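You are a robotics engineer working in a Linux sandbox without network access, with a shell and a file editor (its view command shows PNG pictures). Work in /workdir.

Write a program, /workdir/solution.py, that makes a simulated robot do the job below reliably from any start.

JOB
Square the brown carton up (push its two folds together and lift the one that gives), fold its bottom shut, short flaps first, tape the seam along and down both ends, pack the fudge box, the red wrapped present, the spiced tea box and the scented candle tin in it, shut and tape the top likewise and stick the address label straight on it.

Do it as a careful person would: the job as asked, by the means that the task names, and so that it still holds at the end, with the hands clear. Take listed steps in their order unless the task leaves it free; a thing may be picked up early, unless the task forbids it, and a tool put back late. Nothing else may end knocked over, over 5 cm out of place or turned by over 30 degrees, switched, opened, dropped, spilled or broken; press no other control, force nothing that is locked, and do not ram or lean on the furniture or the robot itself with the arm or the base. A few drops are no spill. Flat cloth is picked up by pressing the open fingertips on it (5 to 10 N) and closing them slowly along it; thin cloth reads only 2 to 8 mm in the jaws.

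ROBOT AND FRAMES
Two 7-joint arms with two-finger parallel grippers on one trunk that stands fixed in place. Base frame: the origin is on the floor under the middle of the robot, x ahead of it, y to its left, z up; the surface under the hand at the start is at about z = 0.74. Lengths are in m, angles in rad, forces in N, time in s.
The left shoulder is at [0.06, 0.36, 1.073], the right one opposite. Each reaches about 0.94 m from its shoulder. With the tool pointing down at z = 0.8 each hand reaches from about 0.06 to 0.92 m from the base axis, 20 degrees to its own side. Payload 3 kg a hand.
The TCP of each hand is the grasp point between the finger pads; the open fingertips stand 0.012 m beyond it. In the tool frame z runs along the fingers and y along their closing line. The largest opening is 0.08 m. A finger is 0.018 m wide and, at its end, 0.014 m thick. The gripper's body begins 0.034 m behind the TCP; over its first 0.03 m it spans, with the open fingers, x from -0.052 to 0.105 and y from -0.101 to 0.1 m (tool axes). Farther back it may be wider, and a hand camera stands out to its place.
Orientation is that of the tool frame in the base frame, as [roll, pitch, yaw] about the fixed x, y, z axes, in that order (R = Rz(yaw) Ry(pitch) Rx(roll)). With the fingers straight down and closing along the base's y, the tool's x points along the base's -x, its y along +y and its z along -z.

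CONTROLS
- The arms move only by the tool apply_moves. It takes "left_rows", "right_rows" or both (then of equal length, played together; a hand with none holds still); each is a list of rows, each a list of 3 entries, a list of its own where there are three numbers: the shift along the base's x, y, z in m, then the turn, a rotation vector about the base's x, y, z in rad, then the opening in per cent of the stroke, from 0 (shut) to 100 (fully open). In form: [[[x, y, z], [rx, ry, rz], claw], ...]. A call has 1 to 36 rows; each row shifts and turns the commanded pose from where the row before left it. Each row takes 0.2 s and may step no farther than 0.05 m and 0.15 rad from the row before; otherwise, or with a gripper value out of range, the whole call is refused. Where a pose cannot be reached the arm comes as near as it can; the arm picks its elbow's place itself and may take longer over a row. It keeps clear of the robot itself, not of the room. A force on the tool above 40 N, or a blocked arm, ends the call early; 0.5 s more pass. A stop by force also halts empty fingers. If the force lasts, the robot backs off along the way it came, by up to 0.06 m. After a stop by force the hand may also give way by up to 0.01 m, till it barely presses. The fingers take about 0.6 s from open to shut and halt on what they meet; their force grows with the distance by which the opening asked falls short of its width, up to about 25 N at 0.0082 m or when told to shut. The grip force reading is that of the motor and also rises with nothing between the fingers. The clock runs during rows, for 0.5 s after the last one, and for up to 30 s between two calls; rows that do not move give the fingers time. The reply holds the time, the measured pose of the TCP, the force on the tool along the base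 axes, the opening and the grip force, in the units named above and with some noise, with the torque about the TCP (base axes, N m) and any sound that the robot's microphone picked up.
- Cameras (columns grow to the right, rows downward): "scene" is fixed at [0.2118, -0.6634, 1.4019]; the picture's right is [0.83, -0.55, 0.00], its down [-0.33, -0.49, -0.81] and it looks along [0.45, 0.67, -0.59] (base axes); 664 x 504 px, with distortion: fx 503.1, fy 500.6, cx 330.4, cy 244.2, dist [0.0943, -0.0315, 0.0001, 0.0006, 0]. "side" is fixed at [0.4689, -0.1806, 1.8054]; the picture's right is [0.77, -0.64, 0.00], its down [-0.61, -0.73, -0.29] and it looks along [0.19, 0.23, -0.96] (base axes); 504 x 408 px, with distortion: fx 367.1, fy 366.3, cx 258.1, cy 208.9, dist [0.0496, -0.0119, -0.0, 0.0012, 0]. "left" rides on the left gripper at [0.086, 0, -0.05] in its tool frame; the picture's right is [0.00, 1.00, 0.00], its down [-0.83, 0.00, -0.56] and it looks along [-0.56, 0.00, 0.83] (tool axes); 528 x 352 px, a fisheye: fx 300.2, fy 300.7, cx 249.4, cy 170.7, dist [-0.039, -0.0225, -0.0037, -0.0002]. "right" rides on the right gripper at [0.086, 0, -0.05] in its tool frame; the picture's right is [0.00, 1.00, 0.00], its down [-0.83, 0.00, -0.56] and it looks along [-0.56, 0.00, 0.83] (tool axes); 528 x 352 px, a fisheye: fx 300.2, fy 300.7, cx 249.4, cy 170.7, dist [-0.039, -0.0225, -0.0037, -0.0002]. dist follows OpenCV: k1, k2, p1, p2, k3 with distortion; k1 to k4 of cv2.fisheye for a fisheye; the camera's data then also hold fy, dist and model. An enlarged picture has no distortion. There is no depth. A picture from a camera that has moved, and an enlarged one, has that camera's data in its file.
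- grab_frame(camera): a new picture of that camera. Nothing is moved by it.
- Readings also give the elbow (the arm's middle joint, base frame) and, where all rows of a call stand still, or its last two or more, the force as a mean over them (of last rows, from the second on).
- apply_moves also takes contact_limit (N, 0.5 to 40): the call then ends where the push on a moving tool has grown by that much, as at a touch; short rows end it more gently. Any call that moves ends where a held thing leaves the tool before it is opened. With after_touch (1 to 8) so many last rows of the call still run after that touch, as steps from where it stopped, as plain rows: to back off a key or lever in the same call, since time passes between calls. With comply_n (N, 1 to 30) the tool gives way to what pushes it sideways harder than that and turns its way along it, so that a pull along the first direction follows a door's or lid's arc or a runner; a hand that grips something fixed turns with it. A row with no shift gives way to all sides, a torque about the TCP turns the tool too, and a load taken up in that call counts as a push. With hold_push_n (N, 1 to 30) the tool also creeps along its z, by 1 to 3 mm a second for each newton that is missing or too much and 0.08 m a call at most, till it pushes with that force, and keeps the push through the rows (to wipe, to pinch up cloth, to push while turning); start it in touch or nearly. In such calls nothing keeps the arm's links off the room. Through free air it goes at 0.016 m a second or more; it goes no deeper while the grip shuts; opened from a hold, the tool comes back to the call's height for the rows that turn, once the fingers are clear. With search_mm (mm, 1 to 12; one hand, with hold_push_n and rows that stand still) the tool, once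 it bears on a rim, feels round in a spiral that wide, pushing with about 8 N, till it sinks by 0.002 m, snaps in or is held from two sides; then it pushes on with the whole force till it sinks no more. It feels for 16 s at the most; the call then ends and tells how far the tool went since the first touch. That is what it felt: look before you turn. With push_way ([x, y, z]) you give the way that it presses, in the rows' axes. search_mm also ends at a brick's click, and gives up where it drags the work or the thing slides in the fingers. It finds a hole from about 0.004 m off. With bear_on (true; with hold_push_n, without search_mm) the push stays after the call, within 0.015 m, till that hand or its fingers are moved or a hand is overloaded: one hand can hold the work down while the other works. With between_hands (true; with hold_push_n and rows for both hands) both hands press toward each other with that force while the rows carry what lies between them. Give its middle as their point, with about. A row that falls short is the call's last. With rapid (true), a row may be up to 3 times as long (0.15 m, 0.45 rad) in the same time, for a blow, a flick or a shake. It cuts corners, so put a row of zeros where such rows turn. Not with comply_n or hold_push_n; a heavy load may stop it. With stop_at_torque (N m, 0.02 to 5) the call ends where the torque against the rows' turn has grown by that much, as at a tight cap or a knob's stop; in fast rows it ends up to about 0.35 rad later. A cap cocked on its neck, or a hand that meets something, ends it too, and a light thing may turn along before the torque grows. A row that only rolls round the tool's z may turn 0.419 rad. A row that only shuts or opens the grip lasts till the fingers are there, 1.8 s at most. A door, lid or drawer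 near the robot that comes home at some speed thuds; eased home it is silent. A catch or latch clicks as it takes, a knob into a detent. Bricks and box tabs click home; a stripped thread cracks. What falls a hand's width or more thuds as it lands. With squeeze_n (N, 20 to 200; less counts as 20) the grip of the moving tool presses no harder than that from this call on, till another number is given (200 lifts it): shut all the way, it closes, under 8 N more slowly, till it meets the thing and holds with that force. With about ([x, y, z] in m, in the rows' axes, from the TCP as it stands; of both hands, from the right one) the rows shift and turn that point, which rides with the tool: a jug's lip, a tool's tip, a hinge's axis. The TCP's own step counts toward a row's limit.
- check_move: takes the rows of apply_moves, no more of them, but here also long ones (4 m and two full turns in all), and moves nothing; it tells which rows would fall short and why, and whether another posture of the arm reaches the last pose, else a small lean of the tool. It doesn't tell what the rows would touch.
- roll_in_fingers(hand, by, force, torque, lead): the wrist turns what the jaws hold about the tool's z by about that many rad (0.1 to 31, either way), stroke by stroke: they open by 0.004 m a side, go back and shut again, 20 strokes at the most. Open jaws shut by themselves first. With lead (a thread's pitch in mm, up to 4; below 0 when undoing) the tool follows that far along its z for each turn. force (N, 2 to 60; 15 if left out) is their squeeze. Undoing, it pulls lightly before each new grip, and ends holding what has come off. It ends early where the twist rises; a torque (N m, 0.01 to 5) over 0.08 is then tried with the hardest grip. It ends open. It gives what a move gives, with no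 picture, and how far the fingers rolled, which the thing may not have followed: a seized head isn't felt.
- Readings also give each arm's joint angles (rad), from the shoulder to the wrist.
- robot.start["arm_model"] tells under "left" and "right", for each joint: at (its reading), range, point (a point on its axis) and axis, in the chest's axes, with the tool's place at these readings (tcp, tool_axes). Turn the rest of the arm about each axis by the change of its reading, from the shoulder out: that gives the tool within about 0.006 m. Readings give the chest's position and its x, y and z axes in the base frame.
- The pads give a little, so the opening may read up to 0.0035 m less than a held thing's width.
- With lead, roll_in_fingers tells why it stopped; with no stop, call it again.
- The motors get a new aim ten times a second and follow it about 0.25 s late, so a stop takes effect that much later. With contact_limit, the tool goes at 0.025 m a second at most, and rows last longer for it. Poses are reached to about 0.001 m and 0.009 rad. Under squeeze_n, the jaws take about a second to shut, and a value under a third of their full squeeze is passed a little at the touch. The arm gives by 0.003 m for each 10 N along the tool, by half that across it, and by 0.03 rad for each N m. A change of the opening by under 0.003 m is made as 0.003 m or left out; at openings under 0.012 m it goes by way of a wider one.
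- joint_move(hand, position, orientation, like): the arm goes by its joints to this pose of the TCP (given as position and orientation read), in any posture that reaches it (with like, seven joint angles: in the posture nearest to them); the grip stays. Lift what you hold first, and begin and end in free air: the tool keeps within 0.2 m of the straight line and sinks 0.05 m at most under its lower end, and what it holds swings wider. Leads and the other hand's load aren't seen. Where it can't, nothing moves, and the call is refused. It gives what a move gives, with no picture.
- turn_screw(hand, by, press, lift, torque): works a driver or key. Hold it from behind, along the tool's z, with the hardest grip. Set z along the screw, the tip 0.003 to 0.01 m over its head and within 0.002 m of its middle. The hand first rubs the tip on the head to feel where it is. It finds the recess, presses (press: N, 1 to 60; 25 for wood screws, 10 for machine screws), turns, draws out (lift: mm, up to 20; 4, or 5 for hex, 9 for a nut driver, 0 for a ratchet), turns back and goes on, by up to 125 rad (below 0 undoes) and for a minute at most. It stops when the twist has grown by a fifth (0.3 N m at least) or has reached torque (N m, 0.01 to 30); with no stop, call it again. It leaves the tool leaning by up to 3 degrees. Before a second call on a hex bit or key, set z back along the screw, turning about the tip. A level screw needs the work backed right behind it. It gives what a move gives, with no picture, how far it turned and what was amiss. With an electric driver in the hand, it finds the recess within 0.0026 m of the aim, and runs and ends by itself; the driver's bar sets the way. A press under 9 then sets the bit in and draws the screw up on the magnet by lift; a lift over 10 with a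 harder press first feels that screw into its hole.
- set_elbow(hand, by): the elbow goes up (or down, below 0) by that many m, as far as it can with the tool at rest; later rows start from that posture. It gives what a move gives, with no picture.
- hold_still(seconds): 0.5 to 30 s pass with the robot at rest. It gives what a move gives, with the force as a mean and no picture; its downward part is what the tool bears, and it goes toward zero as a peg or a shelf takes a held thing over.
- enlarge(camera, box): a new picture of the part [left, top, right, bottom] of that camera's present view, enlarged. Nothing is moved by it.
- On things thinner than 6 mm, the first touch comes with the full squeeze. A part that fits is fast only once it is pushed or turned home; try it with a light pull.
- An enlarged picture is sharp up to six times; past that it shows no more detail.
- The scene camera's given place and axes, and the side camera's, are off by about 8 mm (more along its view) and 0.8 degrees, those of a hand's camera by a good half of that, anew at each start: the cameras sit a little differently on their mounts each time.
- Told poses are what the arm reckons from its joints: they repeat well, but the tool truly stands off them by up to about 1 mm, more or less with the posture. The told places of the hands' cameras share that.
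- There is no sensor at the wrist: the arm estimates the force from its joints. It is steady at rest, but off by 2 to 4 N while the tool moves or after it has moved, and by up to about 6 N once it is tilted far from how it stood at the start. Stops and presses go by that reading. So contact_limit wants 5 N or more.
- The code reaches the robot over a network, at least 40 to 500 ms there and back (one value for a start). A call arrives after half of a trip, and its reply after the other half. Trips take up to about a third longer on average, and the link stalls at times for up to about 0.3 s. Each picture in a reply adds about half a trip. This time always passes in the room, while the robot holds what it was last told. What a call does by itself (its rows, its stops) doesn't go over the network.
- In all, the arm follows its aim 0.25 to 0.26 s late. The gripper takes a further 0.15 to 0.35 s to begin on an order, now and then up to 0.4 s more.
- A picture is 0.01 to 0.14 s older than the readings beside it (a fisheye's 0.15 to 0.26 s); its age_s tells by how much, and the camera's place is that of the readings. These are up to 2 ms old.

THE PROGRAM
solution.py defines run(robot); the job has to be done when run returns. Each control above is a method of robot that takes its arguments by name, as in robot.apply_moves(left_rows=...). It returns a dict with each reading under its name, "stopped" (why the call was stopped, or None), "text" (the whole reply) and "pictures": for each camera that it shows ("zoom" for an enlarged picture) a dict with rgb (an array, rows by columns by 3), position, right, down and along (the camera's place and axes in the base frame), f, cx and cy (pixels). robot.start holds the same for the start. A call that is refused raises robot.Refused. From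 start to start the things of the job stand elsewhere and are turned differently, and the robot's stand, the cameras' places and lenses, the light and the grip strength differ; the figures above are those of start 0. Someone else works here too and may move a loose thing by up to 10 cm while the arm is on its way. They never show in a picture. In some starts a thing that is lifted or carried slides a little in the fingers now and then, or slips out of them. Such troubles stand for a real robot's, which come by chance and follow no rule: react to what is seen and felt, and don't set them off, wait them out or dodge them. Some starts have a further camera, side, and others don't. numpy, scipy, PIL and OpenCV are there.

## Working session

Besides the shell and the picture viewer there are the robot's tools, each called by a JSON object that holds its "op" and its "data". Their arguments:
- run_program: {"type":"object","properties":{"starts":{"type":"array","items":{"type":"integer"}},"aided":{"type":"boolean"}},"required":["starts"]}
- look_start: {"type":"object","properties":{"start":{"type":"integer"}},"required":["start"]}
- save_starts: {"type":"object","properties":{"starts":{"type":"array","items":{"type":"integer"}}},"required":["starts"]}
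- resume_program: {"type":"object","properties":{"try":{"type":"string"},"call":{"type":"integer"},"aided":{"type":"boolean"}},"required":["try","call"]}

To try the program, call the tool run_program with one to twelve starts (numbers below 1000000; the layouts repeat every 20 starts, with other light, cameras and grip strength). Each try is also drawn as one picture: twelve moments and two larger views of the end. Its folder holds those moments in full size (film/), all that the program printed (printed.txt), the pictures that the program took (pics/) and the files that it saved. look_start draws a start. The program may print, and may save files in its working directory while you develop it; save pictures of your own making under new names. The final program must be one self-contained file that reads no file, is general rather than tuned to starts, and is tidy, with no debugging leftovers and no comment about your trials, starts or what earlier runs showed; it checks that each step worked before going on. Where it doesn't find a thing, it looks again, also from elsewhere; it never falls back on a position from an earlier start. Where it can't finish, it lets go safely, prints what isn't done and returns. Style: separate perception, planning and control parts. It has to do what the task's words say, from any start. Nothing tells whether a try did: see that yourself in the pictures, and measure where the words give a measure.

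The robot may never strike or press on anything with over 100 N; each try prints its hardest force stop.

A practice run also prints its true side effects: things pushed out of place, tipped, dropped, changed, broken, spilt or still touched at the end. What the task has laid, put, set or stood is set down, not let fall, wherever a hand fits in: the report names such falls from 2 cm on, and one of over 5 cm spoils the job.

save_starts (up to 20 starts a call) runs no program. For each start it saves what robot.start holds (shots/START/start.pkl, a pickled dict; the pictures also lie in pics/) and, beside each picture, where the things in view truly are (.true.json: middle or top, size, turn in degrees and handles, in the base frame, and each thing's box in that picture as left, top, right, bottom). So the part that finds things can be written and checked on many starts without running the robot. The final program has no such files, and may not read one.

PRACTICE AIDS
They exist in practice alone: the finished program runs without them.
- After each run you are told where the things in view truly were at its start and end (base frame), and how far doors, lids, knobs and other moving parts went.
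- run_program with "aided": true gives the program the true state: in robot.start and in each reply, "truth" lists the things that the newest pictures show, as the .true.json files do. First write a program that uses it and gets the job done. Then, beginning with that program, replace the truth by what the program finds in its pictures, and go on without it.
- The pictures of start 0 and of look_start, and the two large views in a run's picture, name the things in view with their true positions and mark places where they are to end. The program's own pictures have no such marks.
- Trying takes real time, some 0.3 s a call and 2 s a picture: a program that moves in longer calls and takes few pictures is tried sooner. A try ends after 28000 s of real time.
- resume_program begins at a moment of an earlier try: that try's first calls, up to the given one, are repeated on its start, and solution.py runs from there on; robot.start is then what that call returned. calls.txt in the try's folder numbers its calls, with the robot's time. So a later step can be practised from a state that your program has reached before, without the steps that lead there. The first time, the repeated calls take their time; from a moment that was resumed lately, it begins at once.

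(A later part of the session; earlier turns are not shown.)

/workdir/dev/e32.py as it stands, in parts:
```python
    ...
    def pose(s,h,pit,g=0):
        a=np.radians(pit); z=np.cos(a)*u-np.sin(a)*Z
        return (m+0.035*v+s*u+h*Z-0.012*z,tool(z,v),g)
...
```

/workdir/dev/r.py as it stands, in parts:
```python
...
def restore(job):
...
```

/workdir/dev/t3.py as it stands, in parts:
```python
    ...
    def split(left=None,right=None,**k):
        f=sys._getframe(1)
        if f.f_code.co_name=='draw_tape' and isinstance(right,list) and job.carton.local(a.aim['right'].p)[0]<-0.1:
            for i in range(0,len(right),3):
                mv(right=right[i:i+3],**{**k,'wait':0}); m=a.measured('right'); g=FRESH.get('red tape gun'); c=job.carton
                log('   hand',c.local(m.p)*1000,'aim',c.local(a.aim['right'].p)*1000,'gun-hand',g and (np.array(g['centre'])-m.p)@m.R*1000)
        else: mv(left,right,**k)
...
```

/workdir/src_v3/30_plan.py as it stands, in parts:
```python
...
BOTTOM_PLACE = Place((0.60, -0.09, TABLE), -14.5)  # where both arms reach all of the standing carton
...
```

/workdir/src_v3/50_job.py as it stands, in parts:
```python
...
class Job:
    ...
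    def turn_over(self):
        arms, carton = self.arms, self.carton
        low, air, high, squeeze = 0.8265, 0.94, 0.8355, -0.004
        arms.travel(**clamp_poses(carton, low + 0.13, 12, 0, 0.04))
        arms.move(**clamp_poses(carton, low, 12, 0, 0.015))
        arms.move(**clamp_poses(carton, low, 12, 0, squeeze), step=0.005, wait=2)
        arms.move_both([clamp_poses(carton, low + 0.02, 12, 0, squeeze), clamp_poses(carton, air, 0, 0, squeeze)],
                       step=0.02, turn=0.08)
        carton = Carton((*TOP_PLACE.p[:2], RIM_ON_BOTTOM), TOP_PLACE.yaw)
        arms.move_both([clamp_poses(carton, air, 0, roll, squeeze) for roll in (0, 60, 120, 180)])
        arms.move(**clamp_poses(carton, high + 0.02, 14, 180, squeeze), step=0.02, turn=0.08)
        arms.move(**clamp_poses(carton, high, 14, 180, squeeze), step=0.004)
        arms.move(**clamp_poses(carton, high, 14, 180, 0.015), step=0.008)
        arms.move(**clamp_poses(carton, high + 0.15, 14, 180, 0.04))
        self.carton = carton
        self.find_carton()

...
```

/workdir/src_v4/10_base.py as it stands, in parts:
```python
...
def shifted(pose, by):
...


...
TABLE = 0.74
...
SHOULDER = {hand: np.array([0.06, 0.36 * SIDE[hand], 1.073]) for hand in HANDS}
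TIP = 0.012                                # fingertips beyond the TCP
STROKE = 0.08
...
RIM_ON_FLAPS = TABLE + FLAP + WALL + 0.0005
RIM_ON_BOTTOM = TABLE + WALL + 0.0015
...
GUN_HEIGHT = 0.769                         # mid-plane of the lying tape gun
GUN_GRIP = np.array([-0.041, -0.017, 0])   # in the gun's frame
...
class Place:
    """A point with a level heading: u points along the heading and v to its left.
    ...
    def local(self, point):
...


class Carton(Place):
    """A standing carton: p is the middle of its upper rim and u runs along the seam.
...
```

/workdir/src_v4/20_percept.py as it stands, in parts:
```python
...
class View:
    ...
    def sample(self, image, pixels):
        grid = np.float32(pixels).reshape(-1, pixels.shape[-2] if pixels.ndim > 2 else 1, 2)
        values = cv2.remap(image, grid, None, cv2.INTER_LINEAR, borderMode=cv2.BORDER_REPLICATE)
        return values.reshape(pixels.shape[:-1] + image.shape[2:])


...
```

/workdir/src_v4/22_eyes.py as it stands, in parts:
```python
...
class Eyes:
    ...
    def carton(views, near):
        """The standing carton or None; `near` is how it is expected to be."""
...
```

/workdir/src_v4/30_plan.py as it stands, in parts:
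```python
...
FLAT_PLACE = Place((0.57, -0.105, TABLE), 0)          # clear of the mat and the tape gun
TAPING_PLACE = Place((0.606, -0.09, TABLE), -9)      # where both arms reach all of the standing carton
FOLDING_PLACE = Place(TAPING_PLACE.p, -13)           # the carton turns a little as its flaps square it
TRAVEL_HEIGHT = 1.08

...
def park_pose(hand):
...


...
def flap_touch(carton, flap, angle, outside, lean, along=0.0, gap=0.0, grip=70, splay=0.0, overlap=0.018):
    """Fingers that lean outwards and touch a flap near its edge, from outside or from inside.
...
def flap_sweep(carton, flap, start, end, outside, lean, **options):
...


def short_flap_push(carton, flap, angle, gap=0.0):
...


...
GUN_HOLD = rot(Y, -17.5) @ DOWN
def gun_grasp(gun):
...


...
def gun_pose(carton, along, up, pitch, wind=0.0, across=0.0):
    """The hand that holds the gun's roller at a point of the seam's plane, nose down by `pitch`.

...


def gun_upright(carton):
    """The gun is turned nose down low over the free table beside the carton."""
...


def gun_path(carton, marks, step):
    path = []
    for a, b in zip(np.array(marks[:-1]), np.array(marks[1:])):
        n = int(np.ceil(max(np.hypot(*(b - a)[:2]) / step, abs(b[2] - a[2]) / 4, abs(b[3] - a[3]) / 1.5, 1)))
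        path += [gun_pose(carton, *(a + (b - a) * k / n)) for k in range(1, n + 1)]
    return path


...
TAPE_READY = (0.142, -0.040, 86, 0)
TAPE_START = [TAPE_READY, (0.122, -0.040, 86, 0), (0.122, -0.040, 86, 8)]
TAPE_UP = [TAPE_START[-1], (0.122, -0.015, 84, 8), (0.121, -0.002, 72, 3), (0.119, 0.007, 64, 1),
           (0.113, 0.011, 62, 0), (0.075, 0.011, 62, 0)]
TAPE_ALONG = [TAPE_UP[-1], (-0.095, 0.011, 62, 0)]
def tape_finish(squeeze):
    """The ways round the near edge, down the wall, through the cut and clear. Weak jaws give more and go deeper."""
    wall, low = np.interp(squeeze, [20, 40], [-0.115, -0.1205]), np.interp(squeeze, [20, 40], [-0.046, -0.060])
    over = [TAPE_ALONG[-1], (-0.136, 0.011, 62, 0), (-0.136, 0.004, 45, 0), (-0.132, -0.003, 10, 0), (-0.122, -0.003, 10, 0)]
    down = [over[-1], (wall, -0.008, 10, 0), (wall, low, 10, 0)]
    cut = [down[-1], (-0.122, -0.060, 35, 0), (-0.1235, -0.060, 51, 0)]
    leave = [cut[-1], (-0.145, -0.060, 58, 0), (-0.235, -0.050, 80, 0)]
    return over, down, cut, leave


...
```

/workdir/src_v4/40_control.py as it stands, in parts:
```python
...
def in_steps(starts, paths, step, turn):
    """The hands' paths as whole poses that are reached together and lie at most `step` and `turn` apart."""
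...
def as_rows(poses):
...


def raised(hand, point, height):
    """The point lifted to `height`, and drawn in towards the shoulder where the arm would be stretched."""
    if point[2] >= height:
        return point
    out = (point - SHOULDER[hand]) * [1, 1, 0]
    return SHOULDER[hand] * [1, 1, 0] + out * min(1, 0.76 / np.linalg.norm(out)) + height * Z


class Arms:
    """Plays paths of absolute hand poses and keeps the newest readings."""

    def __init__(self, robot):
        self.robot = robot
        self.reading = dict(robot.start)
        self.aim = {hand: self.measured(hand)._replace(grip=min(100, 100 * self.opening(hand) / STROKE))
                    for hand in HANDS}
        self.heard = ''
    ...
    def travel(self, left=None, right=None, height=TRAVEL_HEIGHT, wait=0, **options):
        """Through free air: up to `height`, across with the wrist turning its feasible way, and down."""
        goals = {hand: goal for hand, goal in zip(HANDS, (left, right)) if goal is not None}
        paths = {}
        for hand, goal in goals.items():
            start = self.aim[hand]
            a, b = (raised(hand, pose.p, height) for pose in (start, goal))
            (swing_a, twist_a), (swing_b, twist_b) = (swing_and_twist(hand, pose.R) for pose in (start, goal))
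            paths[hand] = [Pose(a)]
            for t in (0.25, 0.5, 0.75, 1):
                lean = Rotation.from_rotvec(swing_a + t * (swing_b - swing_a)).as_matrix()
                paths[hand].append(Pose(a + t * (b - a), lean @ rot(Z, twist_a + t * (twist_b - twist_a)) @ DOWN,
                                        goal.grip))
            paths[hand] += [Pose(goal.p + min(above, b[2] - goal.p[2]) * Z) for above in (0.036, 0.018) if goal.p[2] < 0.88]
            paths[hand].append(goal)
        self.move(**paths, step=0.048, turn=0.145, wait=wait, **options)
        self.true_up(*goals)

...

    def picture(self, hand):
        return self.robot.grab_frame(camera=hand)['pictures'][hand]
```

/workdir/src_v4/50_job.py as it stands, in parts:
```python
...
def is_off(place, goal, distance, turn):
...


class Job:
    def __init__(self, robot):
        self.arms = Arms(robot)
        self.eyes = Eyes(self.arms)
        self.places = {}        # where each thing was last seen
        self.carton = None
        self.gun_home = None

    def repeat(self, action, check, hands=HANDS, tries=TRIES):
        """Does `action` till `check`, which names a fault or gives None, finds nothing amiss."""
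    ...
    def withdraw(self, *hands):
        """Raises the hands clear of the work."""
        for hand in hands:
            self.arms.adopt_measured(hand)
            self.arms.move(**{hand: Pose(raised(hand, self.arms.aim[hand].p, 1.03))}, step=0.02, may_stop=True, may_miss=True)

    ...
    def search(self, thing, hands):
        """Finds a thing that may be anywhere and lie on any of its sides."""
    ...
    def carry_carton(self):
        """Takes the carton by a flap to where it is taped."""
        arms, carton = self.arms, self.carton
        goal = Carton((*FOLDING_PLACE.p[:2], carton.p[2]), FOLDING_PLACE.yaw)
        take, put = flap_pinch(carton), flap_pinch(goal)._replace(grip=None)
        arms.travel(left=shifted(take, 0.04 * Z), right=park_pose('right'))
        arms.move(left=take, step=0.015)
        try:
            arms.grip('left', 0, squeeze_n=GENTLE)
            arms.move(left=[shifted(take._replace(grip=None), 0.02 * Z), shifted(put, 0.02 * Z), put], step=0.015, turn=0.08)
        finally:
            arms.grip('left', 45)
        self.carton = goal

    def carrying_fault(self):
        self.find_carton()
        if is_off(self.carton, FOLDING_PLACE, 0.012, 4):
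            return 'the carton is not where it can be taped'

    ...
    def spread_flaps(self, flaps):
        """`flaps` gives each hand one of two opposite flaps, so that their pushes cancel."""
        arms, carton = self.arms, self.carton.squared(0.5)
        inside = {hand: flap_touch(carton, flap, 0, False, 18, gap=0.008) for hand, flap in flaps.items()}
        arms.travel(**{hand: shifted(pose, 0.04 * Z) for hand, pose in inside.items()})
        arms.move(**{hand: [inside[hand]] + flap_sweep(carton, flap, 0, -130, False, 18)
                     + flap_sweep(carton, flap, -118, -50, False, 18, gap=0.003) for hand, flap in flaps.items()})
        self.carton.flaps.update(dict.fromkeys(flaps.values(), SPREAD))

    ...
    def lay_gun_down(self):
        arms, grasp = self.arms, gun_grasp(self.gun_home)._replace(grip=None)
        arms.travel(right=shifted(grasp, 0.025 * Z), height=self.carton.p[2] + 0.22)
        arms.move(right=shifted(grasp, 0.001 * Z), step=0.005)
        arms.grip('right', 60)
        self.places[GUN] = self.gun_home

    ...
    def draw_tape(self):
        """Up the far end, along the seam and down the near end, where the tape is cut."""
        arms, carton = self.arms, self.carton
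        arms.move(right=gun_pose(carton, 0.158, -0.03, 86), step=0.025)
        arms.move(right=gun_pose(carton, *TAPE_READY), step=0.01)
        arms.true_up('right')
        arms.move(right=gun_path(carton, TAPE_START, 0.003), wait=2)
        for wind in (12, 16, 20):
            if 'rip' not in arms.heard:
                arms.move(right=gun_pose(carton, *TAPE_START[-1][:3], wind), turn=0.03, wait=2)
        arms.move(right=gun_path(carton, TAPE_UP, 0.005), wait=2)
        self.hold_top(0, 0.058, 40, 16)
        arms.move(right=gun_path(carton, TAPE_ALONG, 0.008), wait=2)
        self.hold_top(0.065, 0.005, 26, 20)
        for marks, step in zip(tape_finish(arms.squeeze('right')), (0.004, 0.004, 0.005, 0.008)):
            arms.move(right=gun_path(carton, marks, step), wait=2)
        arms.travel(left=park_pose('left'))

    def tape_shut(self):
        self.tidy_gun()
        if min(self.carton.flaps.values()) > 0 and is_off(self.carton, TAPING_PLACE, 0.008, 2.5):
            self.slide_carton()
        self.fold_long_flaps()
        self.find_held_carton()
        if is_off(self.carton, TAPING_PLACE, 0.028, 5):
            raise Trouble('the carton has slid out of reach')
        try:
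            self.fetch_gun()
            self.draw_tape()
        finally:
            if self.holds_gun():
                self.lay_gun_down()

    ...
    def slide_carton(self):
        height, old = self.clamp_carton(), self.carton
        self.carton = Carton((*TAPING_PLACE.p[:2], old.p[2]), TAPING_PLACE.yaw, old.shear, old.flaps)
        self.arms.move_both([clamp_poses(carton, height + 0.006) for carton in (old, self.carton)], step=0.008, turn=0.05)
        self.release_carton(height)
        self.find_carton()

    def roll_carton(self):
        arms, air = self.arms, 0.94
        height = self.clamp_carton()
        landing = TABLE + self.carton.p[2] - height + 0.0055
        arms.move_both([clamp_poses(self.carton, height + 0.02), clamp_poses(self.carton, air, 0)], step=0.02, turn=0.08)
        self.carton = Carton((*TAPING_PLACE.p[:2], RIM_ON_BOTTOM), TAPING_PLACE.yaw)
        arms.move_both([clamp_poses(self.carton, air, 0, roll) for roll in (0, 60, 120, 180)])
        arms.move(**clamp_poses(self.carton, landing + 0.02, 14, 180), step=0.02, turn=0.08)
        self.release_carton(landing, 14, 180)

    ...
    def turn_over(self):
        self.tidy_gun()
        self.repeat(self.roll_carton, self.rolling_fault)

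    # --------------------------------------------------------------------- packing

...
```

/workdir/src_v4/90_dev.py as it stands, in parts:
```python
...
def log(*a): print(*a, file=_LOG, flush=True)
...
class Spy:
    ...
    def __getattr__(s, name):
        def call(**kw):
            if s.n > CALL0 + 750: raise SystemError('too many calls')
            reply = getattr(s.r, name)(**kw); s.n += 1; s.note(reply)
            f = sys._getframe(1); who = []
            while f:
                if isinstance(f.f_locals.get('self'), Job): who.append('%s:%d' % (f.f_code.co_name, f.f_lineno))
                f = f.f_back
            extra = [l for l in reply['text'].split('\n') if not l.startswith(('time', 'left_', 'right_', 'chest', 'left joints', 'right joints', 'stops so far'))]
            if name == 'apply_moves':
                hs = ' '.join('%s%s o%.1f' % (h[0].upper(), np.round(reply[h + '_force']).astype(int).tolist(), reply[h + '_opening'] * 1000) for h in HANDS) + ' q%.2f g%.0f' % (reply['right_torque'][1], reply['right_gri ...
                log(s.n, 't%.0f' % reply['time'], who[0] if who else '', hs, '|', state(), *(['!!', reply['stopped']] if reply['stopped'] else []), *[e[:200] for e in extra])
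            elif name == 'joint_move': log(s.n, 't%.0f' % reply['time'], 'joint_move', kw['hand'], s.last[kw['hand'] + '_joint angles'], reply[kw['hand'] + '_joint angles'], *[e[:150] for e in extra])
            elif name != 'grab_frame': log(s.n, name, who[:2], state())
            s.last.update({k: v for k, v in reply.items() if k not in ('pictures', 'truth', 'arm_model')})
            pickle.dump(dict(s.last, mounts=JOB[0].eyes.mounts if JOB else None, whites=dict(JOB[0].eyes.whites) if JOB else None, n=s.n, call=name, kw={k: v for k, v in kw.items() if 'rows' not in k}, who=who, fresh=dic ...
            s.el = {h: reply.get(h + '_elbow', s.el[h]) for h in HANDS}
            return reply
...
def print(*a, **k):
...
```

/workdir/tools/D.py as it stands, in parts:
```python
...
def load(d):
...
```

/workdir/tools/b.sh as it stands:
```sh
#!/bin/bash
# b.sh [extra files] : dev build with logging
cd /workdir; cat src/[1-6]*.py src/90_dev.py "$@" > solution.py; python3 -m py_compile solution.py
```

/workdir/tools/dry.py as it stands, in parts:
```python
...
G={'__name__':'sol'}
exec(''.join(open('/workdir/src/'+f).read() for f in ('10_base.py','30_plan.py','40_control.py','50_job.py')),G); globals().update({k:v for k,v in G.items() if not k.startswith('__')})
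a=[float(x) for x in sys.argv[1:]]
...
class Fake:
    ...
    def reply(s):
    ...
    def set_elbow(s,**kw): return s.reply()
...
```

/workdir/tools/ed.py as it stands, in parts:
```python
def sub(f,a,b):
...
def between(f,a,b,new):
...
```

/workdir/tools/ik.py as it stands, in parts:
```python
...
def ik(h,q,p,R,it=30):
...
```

```bash
cd /workdir; cat > /tmp/a.py <<'E'
import sys; sys.path.insert(0,'/workdir/tools'); from P import *
def stretch(h,q):
    z=q.R[:,2]; d=q.p-0.207*z-SHOULDER[h]; a=d@z; return 1000*(0.7185-np.hypot(np.linalg.norm(d-a*z)-0.088,a))
for x,yaw in((0.582,-10.5),(0.594,-10),(0.606,-9)):
    c=Carton((x,-0.09,RIM_ON_BOTTOM),yaw)
    print(x,'sweep',[round(stretch('right',q)) for q in flap_sweep(c,'far',0,-130,False,18)])
    for sp in(-10,10): print('   splay',sp,[round(stretch('right',q)) for q in flap_sweep(c,'far',0,-130,False,18,splay=sp)])
    print('   lean12',[round(stretch('right',q)) for q in flap_sweep(c,'far',0,-130,False,12)])
    print('   push',[round(stretch('right',short_flap_push(c,'far',a,gap=0.012))) for a in range(-75,70,15)], round(stretch('right',shifted(short_flap_push(c,'far',-75,gap=0.012),0.05*Z))))
    c=Carton((x,-0.09,RIM_ON_FLAPS),yaw)
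    print('   bottom push',[round(stretch('right',short_flap_push(c,'far',a,gap=0.012))) for a in range(0,70,15)], round(stretch('right',shifted(short_flap_push(c,'far',0,gap=0.012),0.05*Z))))
E
python3 /tmp/a.py; grep -h "out of reach" runs/07[0-6]_start*/log.txt | grep -v PRINT | sed -e 's/^[0-9]* t[0-9]* \([a-z_]*\):[0-9]*.*(row [0-9]*\(.*\); short.*/\1 \2/' | sort | uniq -c | sort -rn | head -8; grep "^14[3-5] " runs/078_start40/log.txt | cut -c1-60;  grep "^14[3-5] " runs/078_start46/log.txt | cut -c1-60
```

```text
0.582 sweep [80, 66, 55, 45, 36, 29, 23, 19, 17, 17, 18, 22]
   splay -10 [59, 46, 35, 26, 17, 10, 4, 0, -2, -2, 0, 4]
   splay 10 [100, 86, 74, 65, 56, 48, 42, 37, 35, 35, 36, 40]
   lean12 [99, 85, 75, 66, 57, 50, 44, 40, 38, 37, 39, 43]
   push [48, 56, 64, 71, 80, 83, 83, 82, 80, 86] 49
   bottom push [73, 72, 72, 70, 77] 61
0.594 sweep [67, 54, 43, 33, 24, 17, 11, 7, 4, 4, 6, 10]
   splay -10 [47, 35, 23, 14, 5, -2, -8, -12, -14, -14, -12, -8]
   splay 10 [87, 74, 62, 52, 43, 35, 29, 25, 22, 22, 23, 27]
   lean12 [87, 74, 63, 54, 45, 37, 32, 27, 25, 25, 27, 30]
   push [36, 43, 52, 59, 68, 71, 71, 70, 68, 74] 36
   bottom push [61, 60, 60, 59, 66] 50
0.606 sweep [55, 41, 30, 20, 11, 3, -3, -7, -9, -9, -7, -4]
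   splay -10 [35, 22, 11, 1, -7, -15, -20, -24, -26, -27, -25, -21]
   splay 10 [74, 60, 48, 38, 29, 21, 15, 11, 8, 8, 10, 13]
   lean12 [74, 61, 50, 41, 32, 24, 18, 14, 12, 12, 14, 17]
   push [22, 29, 38, 46, 55, 58, 58, 57, 55, 61] 22
   bottom push [49, 48, 47, 46, 53] 38
     15 look : the arm is stretched
     10 drag_gun : the arm is stretched
      9 fetch_gun : joint 2, 7 at its end (1 is at the shoulder)
      8 lay_gun_down : joint 5, 6 at its end (1 is at the shoulder)
      3 look : joint 4 at its end (1 is at the shoulder)
      3 draw_tape : joint 5 at its end (1 is at the shoulder)
      1 flip_gun : joint 6, 7 at its end (1 is at the shoulder)
      1 EXC Failure('a pose was out of reach') [('repeat', 1107), ('fetch_gun', 1363), ('hover_over', 1162), ('ready_gun', 1355), ('repeat', 1118)]
145 t397 spread_flaps:1302 L[0, -2, 0] o56.0 R[0, 0, 0] o56.
144 t355 spread_flaps:1302 L[0, 0, -1] o56.2 R[0, 0, -2] o55
145 t357 spread_flaps:1303 L[2, 0, 6] o56.2 R[0, -1, 2] o55.
```

```bash
cd /workdir; python3 tools/res.py 078_start61 302 > dev/r.py; cat > dev/t4.py <<'E'
def main(job, steps):
    restore(job); arms, c = job.arms, job.carton
    arms.aim['right'] = arms.aim['right']._replace(grip=0)
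    def chk(poses):
        r = arms.robot.r.check_move(right_rows=as_rows([arms.aim['right']] + [p._replace(grip=0) for p in poses]))
        m = re.search(r'row (\d+)[^;]*', r['text']); return m.group(0)[:60] if m else r['text'][:40]
    for z in (RIM_ON_BOTTOM, RIM_ON_FLAPS):
        for yaw in (-6, -10, -14):
            for pitch in (10, 14, 18):
                log(z, yaw, pitch, chk([gun_pose(Carton((x, -0.09, z), yaw), -0.132, -0.003, pitch) for x in np.arange(0.63, 0.50, -0.005)]))
    for z in (RIM_ON_BOTTOM, RIM_ON_FLAPS):
        for x in (0.575, 0.61):
            for yaw in (-5, -14):
                k = Carton((x, -0.09, z), yaw); over, down, cut, leave = tape_finish(30)
                P = [gun_pose(k, *m) for m in down[1:] + cut[1:] + leave[1:]] + [gun_pose(k, -0.225, -0.05, 82, across=-0.14), gun_upright(k)]
                log(z, x, yaw, chk(P))
E
tools/b.sh dev/r.py dev/t4.py
```

```text
(no output)
```

{"op": "resume_program", "data": {"try": "078_start61", "call": 302}}

```text
start 61: the program ran to its end; ended at 643 s after 26 calls; force stops 0; side effects: parcel front top is still touched; tape gun is still touched; picture: runs/081_start61/film.png
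truly, at the start (base frame, m): brown carton middle [0.631, -0.094, 0.742], turned -76.0 degrees; fudge box middle [0.65, 0.204, 0.761], turned 5.0 degrees; brown carton inside top [0.588, -0.104, 0.818], turned -76.0 degrees; red wrapped present middle [0.54, 0.284, 0.763], turned 7.0 degrees; spiced tea box middle [0.64, 0.296, 0.765], turned 10.0 degrees; scented candle tin middle [0.552, 0.191, 0.764], turned -83.0 degrees; address label middle [0.764, 0.203, 0.815], turned -104.0 degrees; brown carton back bottom flap middle [0.581, -0.261, 0.751], turned to 0.0 degrees (shut 90.0, open 0.0); brown carton back wall middle [0.667, -0.239, 0.751], turned to 178.0 degrees (shut 90.0, open 0.0); brown carton right bottom flap middle [0.593, -0.294, 0.744], turned to -0.0 degrees (shut 90.0, open 0.0); red tape gun middle [0.649, -0.42, 0.769], turned 10.0 degrees; brown carton back top flap middle [0.753, -0.218, 0.751], turned to 0.0 degrees (shut 90.0, open 0.0); brown carton right top flap middle [0.758, -0.253, 0.744], turned to -0.0 degrees (shut 90.0, open 0.0); plywood mat middle [0.596, 0.243, 0.743], turned -83.0 degrees; brown carton front bottom flap middle [0.545, -0.115, 0.742], turned to 0.0 degrees (shut 90.0, open 0.0); brown carton left bottom flap middle [0.54, -0.08, 0.748], turned to 0.0 degrees (shut 90.0, open 0.0)
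truly, at the end (base frame, m): brown carton middle [0.621, -0.011, 0.792], turned -10.0 degrees; address label middle [0.764, 0.203, 0.815], turned -104.0 degrees; brown carton right top flap middle [0.683, -0.101, 0.839], turned to 90.0 degrees (shut 90.0, open 0.0); red tape gun middle [0.36, -0.047, 0.911], turned -10.0 degrees; brown carton front top flap middle [0.614, -0.048, 0.843], turned to 90.3 degrees (shut 90.0, open 0.0); brown carton back top flap middle [0.607, -0.125, 0.843], turned to 90.3 degrees (shut 90.0, open 0.0); brown carton right wall middle [0.721, -0.106, 0.792], turned to 87.5 degrees (shut 90.0, open 0.0); brown carton back wall middle [0.601, -0.163, 0.792], turned to 92.5 degrees (shut 90.0, open 0.0); brown carton left top flap middle [0.538, -0.073, 0.839], turned to 90.0 degrees (shut 90.0, open 0.0); brown carton back bottom flap middle [0.607, -0.125, 0.742], turned to 90.0 degrees (shut 90.0, open 0.0); brown carton left wall middle [0.501, -0.068, 0.792], turned to 87.5 degrees (shut 90.0, open 0.0); label feeder middle [0.789, 0.197, 0.777], turned -104.0 degrees; plywood mat middle [0.596, 0.243, 0.743], turned -83.0 degrees; leaflet middle [1.071, -0.109, 0.873], turned -100.0 degrees
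truly, parts that move: brown carton back bottom flap turns from 90 (shut) to 0 (open) degrees: 0 at the start, 0 to 90 on the way, 90 at the end; brown carton back wall turns from 90 (shut) to 0 (open) degrees: 178 at the start, 92.5 to 178 on the way, 92.5 at the end; brown carton right bottom flap turns from 90 (shut) to 0 (open) degrees: -0 at the start, -0 to -0 on the way, -0 at the end; brown carton back top flap turns from 90 (shut) to 0 (open) degrees: 0 at the start, 0 to 90.3 on the way, 90.3 at the end; brown carton right top flap turns from 90 (shut) to 0 (open) degrees: -0 at the start, -0 to 90 on the way, 90 at the end; brown carton front bottom flap turns from 90 (shut) to 0 (open) degrees: 0 at the start, 0 to 0 on the way, 0 at the end; brown carton left bottom flap turns from 90 (shut) to 0 (open) degrees: 0 at the start, 0 to 0 on the way, 0 at the end; brown carton front top flap turns from 90 (shut) to 0 (open) degrees: 90.3 at the start, 90.3 to 90.3 on the way, 90.3 at the end
```

```bash
cd /workdir; cat runs/081_start61/log.txt | cut -c1-150
```

```text
0.8424999999999999 -6 10 row 20, 21, 22, 23, 24, 25, 26 (row 20: the arm would meet t
0.8424999999999999 -6 14 row 22, 23, 24, 25, 26 (row 22: the arm would meet the robot
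0.8424999999999999 -6 18 row 24, 25, 26 (row 24: the arm would meet the robot's body
0.8424999999999999 -10 10 row 26 (row 26: the arm would meet the robot's body
0.8424999999999999 -10 14 every row is in reach
0.8424999999999999 -10 18 every row is in reach
0.8424999999999999 -14 10 every row is in reach
0.8424999999999999 -14 14 every row is in reach
0.8424999999999999 -14 18 every row is in reach
0.9164999999999999 -6 10 row 13, 14, 15, 16, 17, 18, 19, 20, 21, 22, 23, 24, 25, 26 (
0.9164999999999999 -6 14 row 11, 12, 13, 14, 15, 16, 17, 18, 19, 20, 21, 22, 23, 24, 
0.9164999999999999 -6 18 row 11, 12, 13, 14, 15, 16, 17, 18, 19, 20, 21, 22, 23, 24, 
0.9164999999999999 -10 10 row 22, 23, 24, 25, 26 (row 22: joint 2, 4 at its end (1 is 
0.9164999999999999 -10 14 row 15, 16, 17, 18, 19, 20, 21, 22, 23, 24, 25, 26 (row 15: 
0.9164999999999999 -10 18 row 14, 15, 16, 17, 18, 19, 20, 21, 22, 23, 24, 25, 26 (row 
0.9164999999999999 -14 10 row 22, 23, 24, 25, 26 (row 22: joint 2, 4 at its end (1 is 
0.9164999999999999 -14 14 row 22, 23, 24, 25, 26 (row 22: joint 2, 4 at its end (1 is 
0.9164999999999999 -14 18 row 6, 7, 8, 9, 10, 11, 12, 13, 14, 15, 16, 17, 18, 19, 20, 
0.8424999999999999 0.575 -5 every row is in reach
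0.8424999999999999 0.575 -14 row 8 (row 8: joint 5, 6 at its end (1 is at the shoulder)
0.8424999999999999 0.61 -5 every row is in reach
0.8424999999999999 0.61 -14 every row is in reach
0.9164999999999999 0.575 -5 row 8 (row 8: joint 5, 6 at its end (1 is at the shoulder)
0.9164999999999999 0.575 -14 row 8 (row 8: joint 5, 6 at its end (1 is at the shoulder)
0.9164999999999999 0.61 -5 every row is in reach
0.9164999999999999 0.61 -14 row 8 (row 8: joint 5, 6 at its end (1 is at the shoulder)
```

```bash
cd /workdir; cat > /tmp/a.py <<'E'
import sys; sys.path.insert(0,'/workdir/tools'); from D import *
np.set_printoptions(precision=2,suppress=True)
D=load('078_start61')
for x in D:
    if x['call']=='apply_moves' and (93<=x['n']<=117 or 286<=x['n']<=310) and x['who'][0].split(':')[0]!='hold_top' and x['who'][0][-4:] not in('1433','1435'): print(x['n'],x['who'][0],np.array(x['right_joint angles']),np.array(x['right_position']),np.array(x['right_elbow']))
for s in (40,46,53,56,58,59,60,62,63,64,65):
    D=load('078_start%d'%s); x=[x for x in D if x['who'] and x['who'][0]=='draw_tape:1444'][0]; print(s,x['fresh']['brown carton']['centre'],x['fresh']['brown carton']['yaw'],np.array(x['right_joint angles']),np.array(x['right_elbow']))
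E
python3 /tmp/a.py; python3 -c "
import pickle;print(pickle.load(open('/workdir/shots/9/start.pkl','rb'))['arm_model']['right']['range'])"
```

```text
93 fetch_gun:1415 [-0.29  0.58  0.19  2.3   0.46 -0.02 -0.78] [ 0.61 -0.44  0.77] [ 0.29 -0.41  1.29]
94 fetch_gun:1419 [-0.11  0.28 -0.01  2.37  0.39  0.23 -0.67] [ 0.61 -0.44  0.88] [ 0.22 -0.38  1.36]
95 fetch_gun:1420 [-0.4   0.68  0.14  1.53  1.18  1.45  0.87] [ 0.75 -0.37  0.99] [ 0.31 -0.45  1.27]
96 draw_tape:1432 [-0.09  0.62  0.29  1.49  1.29  1.09  1.07] [ 0.78 -0.11  1.07] [ 0.31 -0.36  1.28]
99 draw_tape:1439 [-0.13  0.08  0.38  2.16  1.66  0.98  0.41] [ 0.63 -0.09  1.11] [ 0.17 -0.34  1.38]
104 draw_tape:1441 [-0.02 -0.41  0.41  2.65  1.9   1.02  0.39] [ 0.46 -0.07  1.11] [ 0.   -0.33  1.39]
109 draw_tape:1444 [ 1.54 -0.55 -0.99  3.03  2.59  0.9  -1.54] [ 0.31 -0.05  0.98] [ 0.12 -0.49  1.37]
110 draw_tape:1444 [ 1.54 -0.54 -0.99  3.03  2.58  0.92 -1.54] [ 0.31 -0.05  0.98] [ 0.12 -0.49  1.37]
111 draw_tape:1444 [ 1.57 -0.5  -1.04  3.03  2.56  0.97 -1.55] [ 0.31 -0.05  0.98] [ 0.13 -0.47  1.37]
112 draw_tape:1444 [ 1.76 -0.12 -1.16  3.02  2.6   1.32 -1.39] [ 0.32 -0.05  0.93] [ 0.13 -0.35  1.39]
113 draw_tape:1444 [ 1.68 -0.71 -1.16  2.73  2.25  0.4  -0.66] [ 0.4  -0.06  1.02] [ 0.16 -0.53  1.33]
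114 draw_tape:1444 [ 1.84 -1.06 -1.16  2.65  2.17 -0.03 -0.2 ] [ 0.37 -0.06  1.05] [ 0.2  -0.59  1.26]
115 draw_tape:1445 [ 1.84 -1.06 -1.16  2.65  2.17 -0.03 -0.2 ] [ 0.38 -0.06  1.05] [ 0.2  -0.59  1.26]
116 draw_tape:1445 [ 1.84 -1.06 -1.16  2.65  2.17 -0.03 -0.19] [ 0.38 -0.06  1.05] [ 0.2  -0.59  1.26]
117 lay_gun_down:1384 [ 0.21  0.53 -0.26  2.23  1.13  0.21 -1.26] [ 0.61 -0.45  0.8 ] [ 0.29 -0.33  1.31]
286 fetch_gun:1419 [ 0.02  0.29 -0.14  2.35  0.5   0.25 -0.75] [ 0.62 -0.44  0.88] [ 0.23 -0.37  1.35]
287 fetch_gun:1420 [-0.27  0.64 -0.04  1.61  1.29  1.48  0.82] [ 0.74 -0.37  0.99] [ 0.3  -0.43  1.28]
288 fetch_gun:1420 [-0.27  0.63 -0.04  1.6   1.28  1.48  0.84] [ 0.74 -0.38  0.99] [ 0.3  -0.43  1.28]
289 draw_tape:1432 [0.02 0.69 0.14 1.52 1.43 1.08 0.94] [ 0.79 -0.12  1.  ] [ 0.32 -0.34  1.27]
292 draw_tape:1439 [0.06 0.19 0.2  2.19 1.79 0.95 0.24] [ 0.63 -0.09  1.03] [ 0.2  -0.34  1.37]
297 draw_tape:1441 [ 0.15 -0.21  0.29  2.65  2.06  0.93  0.12] [ 0.46 -0.06  1.03] [ 0.07 -0.34  1.4 ]
302 draw_tape:1444 [ 0.19  0.1   0.51  2.99  2.74  1.43 -1.4 ] [ 0.31 -0.04  0.9 ] [ 0.15 -0.3   1.38]
303 draw_tape:1444 [ 0.17  0.38  0.41  2.9   2.62  1.52 -1.56] [ 0.32 -0.04  0.85] [ 0.24 -0.3   1.34]
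304 draw_tape:1444 [ 0.1  -0.08  0.44  2.8   2.36  1.05 -0.38] [ 0.4  -0.05  0.95] [ 0.11 -0.32  1.39]
305 draw_tape:1444 [ 0.15 -0.24  0.41  2.82  2.15  0.99  0.34] [ 0.38 -0.05  0.98] [ 0.05 -0.33  1.4 ]
306 draw_tape:1445 [ 0.15 -0.24  0.41  2.82  2.15  0.99  0.34] [ 0.38 -0.05  0.98] [ 0.05 -0.33  1.4 ]
307 draw_tape:1445 [ 0.15 -0.24  0.41  2.82  2.15  0.99  0.34] [ 0.38 -0.05  0.98] [ 0.05 -0.33  1.4 ]
308 lay_gun_down:1384 [-0.35  0.51  0.21  2.34  0.23  0.01 -0.59] [ 0.61 -0.45  0.79] [ 0.28 -0.42  1.31]
309 lay_gun_down:1384 [-0.35  0.51  0.21  2.34  0.23  0.02 -0.58] [ 0.61 -0.44  0.79] [ 0.28 -0.42  1.31]
310 lay_gun_down:1385 [-0.35  0.58  0.21  2.32  0.23 -0.03 -0.59] [ 0.61 -0.44  0.77] [ 0.29 -0.43  1.29]
40 [0.621, -0.014, 0.866] 170.0 [ 1.52 -0.41 -0.88  3.02  2.7   1.03 -1.52] [ 0.12 -0.44  1.38]
46 [0.623, -0.014, 0.867] 169.0 [ 1.34 -0.33 -0.63  3.02  2.77  1.07 -1.43] [ 0.1  -0.41  1.39]
53 [0.62, -0.014, 0.866] 173.0 [ 1.5  -0.58 -0.97  3.03  2.54  0.85 -1.49] [ 0.12 -0.5   1.36]
56 [0.625, -0.017, 0.866] 171.0 [ 1.54 -0.45 -0.95  3.01  2.64  0.99 -1.52] [ 0.12 -0.45  1.38]
58 [0.62, -0.015, 0.866] 172.0 [ 1.54 -0.55 -0.97  3.03  2.63  0.91 -1.55] [ 0.12 -0.49  1.37]
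59 [0.62, -0.01, 0.866] 173.0 [ 1.54 -0.55 -0.99  3.03  2.57  0.91 -1.53] [ 0.12 -0.49  1.37]
60 [0.621, -0.013, 0.867] 170.0 [ 1.56 -0.41 -0.89  3.02  2.74  1.04 -1.53] [ 0.12 -0.44  1.38]
62 [0.62, -0.019, 0.866] 171.0 [ 1.59 -0.53 -1.02  3.03  2.64  0.94 -1.59] [ 0.13 -0.48  1.37]
63 [0.614, -0.011, 0.866] 172.0 [ 1.56 -0.55 -0.96  3.03  2.65  0.91 -1.56] [ 0.13 -0.49  1.37]
64 [0.622, -0.013, 0.866] 171.0 [ 1.4  -0.35 -0.72  3.02  2.72  1.06 -1.45] [ 0.1  -0.42  1.39]
65 [0.62, -0.016, 0.866] 173.0 [ 1.59 -0.52 -1.04  3.02  2.59  0.94 -1.55] [ 0.13 -0.48  1.37]
[[-2.86234, 2.86234], [-1.72788, 1.72788], [-2.86234, 2.86234], [0.10472, 3.03687], [-2.86234, 2.86234], [-0.57596, 3.12414], [-3.64774, 2.07694]]
```

```bash
cd /workdir; cat tools/ed.py; cat > /tmp/e.py <<'E'
exec(open('/workdir/tools/ed.py').read())
sub('20_percept.py',"""        grid = np.float32(pixels).reshape(-1, pixels.shape[-2] if pixels.ndim > 2 else 1, 2)
        values = cv2.remap(image, grid, None, cv2.INTER_LINEAR, borderMode=cv2.BORDER_REPLICATE)
        return values.reshape(pixels.shape[:-1] + image.shape[2:])""",
"""        count = pixels.size // 2
        grid = np.zeros((count // 512 + 1, 512, 2), np.float32)
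        grid.reshape(-1, 2)[:count] = pixels.reshape(-1, 2)
        values = cv2.remap(image, grid, None, cv2.INTER_LINEAR, borderMode=cv2.BORDER_REPLICATE)
        return values.reshape(-1, *image.shape[2:])[:count].reshape(pixels.shape[:-1] + image.shape[2:])""")
sub('10_base.py',"TIP = 0.012 ","ARM_REACH, HAND_LENGTH = 0.785, 0.207      # from the shoulder to the wrist at most, and on to the TCP\nTIP = 0.012 ")
between('40_control.py',"def raised(","class Arms:",'''def raised(hand, pose, height):
    """The hand's place lifted to `height`, and drawn in towards the shoulder where the arm would be stretched."""
    if pose.p[2] >= height:
        return pose.p
    point = pose.p * [1, 1, 0] + height * Z
    wrist = point - HAND_LENGTH * pose.R[:, 2] - SHOULDER[hand]
    out, room = wrist * [1, 1, 0], np.sqrt(ARM_REACH ** 2 - wrist[2] ** 2)
    return point - max(0, 1 - room / np.linalg.norm(out)) * out


''')
sub('40_control.py',"raised(hand, pose.p, height)","raised(hand, pose, height)")
sub('50_job.py',"raised(hand, self.arms.aim[hand].p, 1.03)","raised(hand, self.arms.aim[hand], 1.03)")
between('30_plan.py',"TAPING_PLACE =","TRAVEL_HEIGHT =",'''BOTTOM_PLACE = Place((0.615, -0.087, TABLE), -10.5)   # where both arms reach all of the upturned carton
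TOP_PLACE = Place((0.586, -0.09, TABLE), -10)         # and all of the upright one
SQUARING_TURN = 4                                     # of the carton, as its bottom flaps pull it square
''')
sub('30_plan.py',"""    over = [TAPE_ALONG[-1], (-0.136, 0.011, 62, 0), (-0.136, 0.004, 45, 0), (-0.132, -0.003, 10, 0), (-0.122, -0.003, 10, 0)]
    down = [over[-1], (wall, -0.008, 10, 0), (wall, low, 10, 0)]""","""    over = [TAPE_ALONG[-1], (-0.136, 0.011, 62, 0), (-0.136, 0.004, 45, 0), (-0.132, -0.002, 16, 0), (-0.122, -0.003, 11, 0)]
    down = [over[-1], (wall, -0.008, 11, 0), (wall, low, 11, 0)]""")
sub('30_plan.py','''def gun_path(carton''','''def gun_aside(carton):
    """After the cut the gun goes round the carton's corner, so that it can be carried back low over the table."""
    return gun_pose(carton, -0.205, TABLE + 0.07 - carton.p[2], 80, across=-0.14)


def gun_path(carton''')
J='50_job.py'
sub(J,"        self.carton = None\n","        self.carton = None\n        self.carton_goal = BOTTOM_PLACE\n")
sub(J,"goal = Carton((*FOLDING_PLACE.p[:2], carton.p[2]), FOLDING_PLACE.yaw)","goal = Carton((*BOTTOM_PLACE.p[:2], carton.p[2]), BOTTOM_PLACE.yaw - SQUARING_TURN)")
sub(J,"is_off(self.carton, FOLDING_PLACE, 0.012, 4)","is_off(self.carton, Place(BOTTOM_PLACE.p, BOTTOM_PLACE.yaw - SQUARING_TURN), 0.012, 4)")
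sub(J,"is_off(self.carton, TAPING_PLACE, 0.008, 2.5)","is_off(self.carton, self.carton_goal, 0.008, 2.5)")
sub(J,"is_off(self.carton, TAPING_PLACE, 0.028, 5)","is_off(self.carton, self.carton_goal, 0.028, 5)")
sub(J,"Carton((*TAPING_PLACE.p[:2], old.p[2]), TAPING_PLACE.yaw, old.shear, old.flaps)","Carton((*self.carton_goal.p[:2], old.p[2]), self.carton_goal.yaw, old.shear, old.flaps)")
sub(J,"Carton((*TAPING_PLACE.p[:2], RIM_ON_BOTTOM), TAPING_PLACE.yaw)","Carton((*TOP_PLACE.p[:2], RIM_ON_BOTTOM), TOP_PLACE.yaw)")
sub(J,"        self.repeat(self.roll_carton, self.rolling_fault)\n","        self.repeat(self.roll_carton, self.rolling_fault)\n        self.carton_goal = TOP_PLACE\n")
sub(J,"""        inside = {hand: flap_touch(carton, flap, 0, False, 18, gap=0.008) for hand, flap in flaps.items()}
""","""        push = dict(outside=False, lean=18, splay=6 if 'far' in flaps.values() else 0)
        inside = {hand: flap_touch(carton, flap, 0, gap=0.008, **push) for hand, flap in flaps.items()}
""")
sub(J,"""flap_sweep(carton, flap, 0, -130, False, 18)
                     + flap_sweep(carton, flap, -118, -50, False, 18, gap=0.003)""","""flap_sweep(carton, flap, 0, -130, **push)
                     + flap_sweep(carton, flap, -118, -50, gap=0.003, **push)""")
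sub(J,"        arms.travel(right=shifted(grasp, 0.025 * Z), height=self.carton.p[2] + 0.22)\n",
"""        beside = self.carton.local(arms.aim['right'].p)[1] < -0.13
        arms.travel(right=shifted(grasp, 0.025 * Z), height=0.88 if beside else self.carton.p[2] + 0.22)
""")
sub(J,"        arms.travel(left=park_pose('left'))\n\n    def tape_shut","        arms.move(left=shifted(arms.aim['left'], 0.04 * Z), right=gun_aside(carton), step=0.025)\n\n    def tape_shut")
E
python3 /tmp/e.py; tools/f.sh; cat > /tmp/a.py <<'E'
import sys; sys.path.insert(0,'/workdir/tools'); from P import *
import importlib.util
K={}; exec(open('/workdir/tools/ik.py').read(),K)
np.set_printoptions(precision=2,suppress=True)
class A(Arms):
    def __init__(s,p): s.aim={'right':p}
    def move(s,**k): s.path=in_steps(s.aim,{'right':k['right']},0.048,0.145)['right']
    def true_up(s,*h): pass
for z,x,q in((RIM_ON_FLAPS,0.615,[1.84,-1.06,-1.16,2.65,2.17,-0.03,-0.2]),(RIM_ON_BOTTOM,0.586,[0.15,-0.24,0.41,2.82,2.15,0.99,0.34])):
    c=Carton((x,-0.088,z),-10); home=Place((0.64,-0.415,GUN_HEIGHT),5)
    a=A(gun_aside(c)._replace(grip=0)); a.travel(right=shifted(gun_grasp(home),0.025*Z),height=0.88)
    P=[gun_pose(c,-0.235,-0.05,80),gun_aside(c)]+a.path[2::3]
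    for p in P:
        q=K['track']('right',[('',p.p,p.R)],q,False); ax=p.R@GUN_HOLD.T
        pts=[p.p+ax@(np.array(g)-GUN_GRIP) for g in([0.15,-0.05,0.03],[0.15,-0.05,-0.03],[0.16,0.0,0.03],[0.16,0,-0.03],[0.037,0.07,0.03],[0.037,0.07,-0.03])]
        L=c.local(np.array(pts)); print(q,p.p,'lowest %.3f'%min(g[2] for g in pts),'along max %.3f across max %.3f'%(L[:,0].max(),L[:,1].max()))
E
python3 /tmp/a.py
```

```text
def sub(f,a,b):
    f='/workdir/src/'+f; s=open(f).read(); assert s.count(a)==1,(f,s.count(a),a); open(f,'w').write(s.replace(a,b))
def between(f,a,b,new):
    f='/workdir/src/'+f; s=open(f).read(); assert s.count(a)==1,(f,s.count(a),a); i=s.index(a); j=s.index(b,i) if b else len(s); open(f,'w').write(s[:i]+new+s[j:])Traceback (most recent call last):
  File "/tmp/a.py", line 5, in <module>
    class A(Arms):
            ^^^^
NameError: name 'Arms' is not defined
```

```bash
cd /workdir; head -5 tools/P.py | cut -c1-200; sed -i "s#^import importlib.util#exec(open('/workdir/src/40_control.py').read())#" /tmp/a.py; python3 /tmp/a.py
```

```text
import sys, time; sys.path.insert(0,'/workdir/tools'); from D import *
import os
exec(''.join(open('/workdir/src/'+f).read() for f in sorted(f for f in os.listdir('/workdir/src') if f[0] in '123')))
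np.set_printoptions(precision=2,suppress=True,linewidth=200)
def grabs(D,pat=''): return [r for r in D if r['call']=='grab_frame' and pat in ' '.join(r['who'])]
[ 1.82 -0.91 -1.13  2.64  2.18  0.09 -0.11] [ 0.38 -0.05  1.05] lowest 0.856 along max -0.135 across max 0.030
[ 1.6  -1.6  -1.41  2.64  2.23 -0.47 -0.74] [ 0.39 -0.19  0.99] lowest 0.800 along max -0.105 across max -0.110
[ 1.62 -1.44 -1.43  2.52  2.37 -0.53 -1.1 ] [ 0.42 -0.22  0.98] lowest 0.789 along max -0.061 across max -0.137
[ 1.67 -1.24 -1.47  2.38  2.39 -0.58 -1.48] [ 0.46 -0.27  0.96] lowest 0.793 along max 0.022 across max -0.168
[ 1.74 -1.04 -1.57  2.25  2.39 -0.58 -1.84] [ 0.5  -0.31  0.94] lowest 0.816 along max 0.106 across max -0.188
[ 1.9  -0.88 -1.74  2.1   2.37 -0.58 -2.19] [ 0.53 -0.36  0.92] lowest 0.839 along max 0.170 across max -0.202
[ 2.12 -0.77 -1.98  1.96  2.3  -0.58 -2.48] [ 0.57 -0.4   0.89] lowest 0.851 along max 0.215 across max -0.221
[ 2.3  -0.78 -2.18  1.9   2.11 -0.58 -2.54] [ 0.6  -0.44  0.85] lowest 0.825 along max 0.239 across max -0.240
[ 2.36 -0.88 -2.25  1.93  1.9  -0.58 -2.36] [ 0.6  -0.44  0.79] lowest 0.764 along max 0.239 across max -0.240
[ 0.21 -0.3   0.41  2.88  2.2   0.99  0.34] [ 0.36 -0.05  0.98] lowest 0.782 along max -0.135 across max 0.030
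[ 0.   -0.5   0.04  3.03  1.62  1.19  0.47] [ 0.36 -0.19  0.99] lowest 0.800 along max -0.105 across max -0.110
[-0.05 -0.42  0.05  2.94  1.49  1.09  0.28] [ 0.39 -0.22  0.98] lowest 0.789 along max -0.058 across max -0.136
[-0.08 -0.3   0.06  2.82  1.35  0.9  -0.  ] [ 0.44 -0.27  0.96] lowest 0.793 along max 0.031 across max -0.166
[-0.09 -0.17  0.06  2.7   1.22  0.69 -0.28] [ 0.48 -0.31  0.94] lowest 0.816 along max 0.120 across max -0.186
[-0.08 -0.02  0.05  2.59  1.01  0.49 -0.48] [ 0.53 -0.36  0.92] lowest 0.839 along max 0.189 across max -0.199
[-0.06  0.14  0.    2.48  0.69  0.3  -0.58] [ 0.57 -0.4   0.89] lowest 0.851 along max 0.240 across max -0.217
[-0.03  0.31 -0.06  2.4   0.51  0.14 -0.66] [ 0.6  -0.44  0.85] lowest 0.825 along max 0.268 across max -0.235
[-0.15  0.49  0.09  2.35  0.63  0.01 -0.79] [ 0.6  -0.44  0.79] lowest 0.764 along max 0.268 across max -0.235
```

```bash
cd /workdir; cat > /tmp/e.py <<'E'
exec(open('/workdir/tools/ed.py').read())
sub('40_control.py',"    def picture(self, hand):",'''    def lift_elbow(self, hand):
        self.reading.update(self.robot.set_elbow(hand=hand, by=0.15))

    def picture(self, hand):''')
sub('50_job.py',"        arms.move(left=shifted(arms.aim['left'], 0.04 * Z), right=gun_aside","        arms.lift_elbow('right')\n        arms.move(left=shifted(arms.aim['left'], 0.04 * Z), right=gun_aside")
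sub('90_dev.py',"            elif name != 'grab_frame':","            elif name == 'set_elbow': log(s.n, 't%.0f' % reply['time'], name, s.last['right_joint angles'], reply['right_joint angles'], *[e[:150] for e in extra])\n            elif name != 'grab_frame':")
E
python3 /tmp/e.py; cat > dev/t5.py <<'E'
_draw = Job.draw_tape
def _d(self):
    global TAPE_READY, TAPE_START
    z = -0.040
    if self.carton.p[2] > 0.9: z = (-0.040, -0.028, -0.016)[int(abs(self.arms.robot.start['left_position'][0]) * 1e4 + 0.5) % 3]
    log('FARLEG', z); TAPE_READY = (0.142, z, 86, 0); TAPE_START = [TAPE_READY, (0.122, z, 86, 0), (0.122, z, 86, 8)]; TAPE_UP[0] = TAPE_START[-1]
    _draw(self)
Job.draw_tape = _d
E
tools/b.sh dev/t5.py
```

```text
(no output)
```

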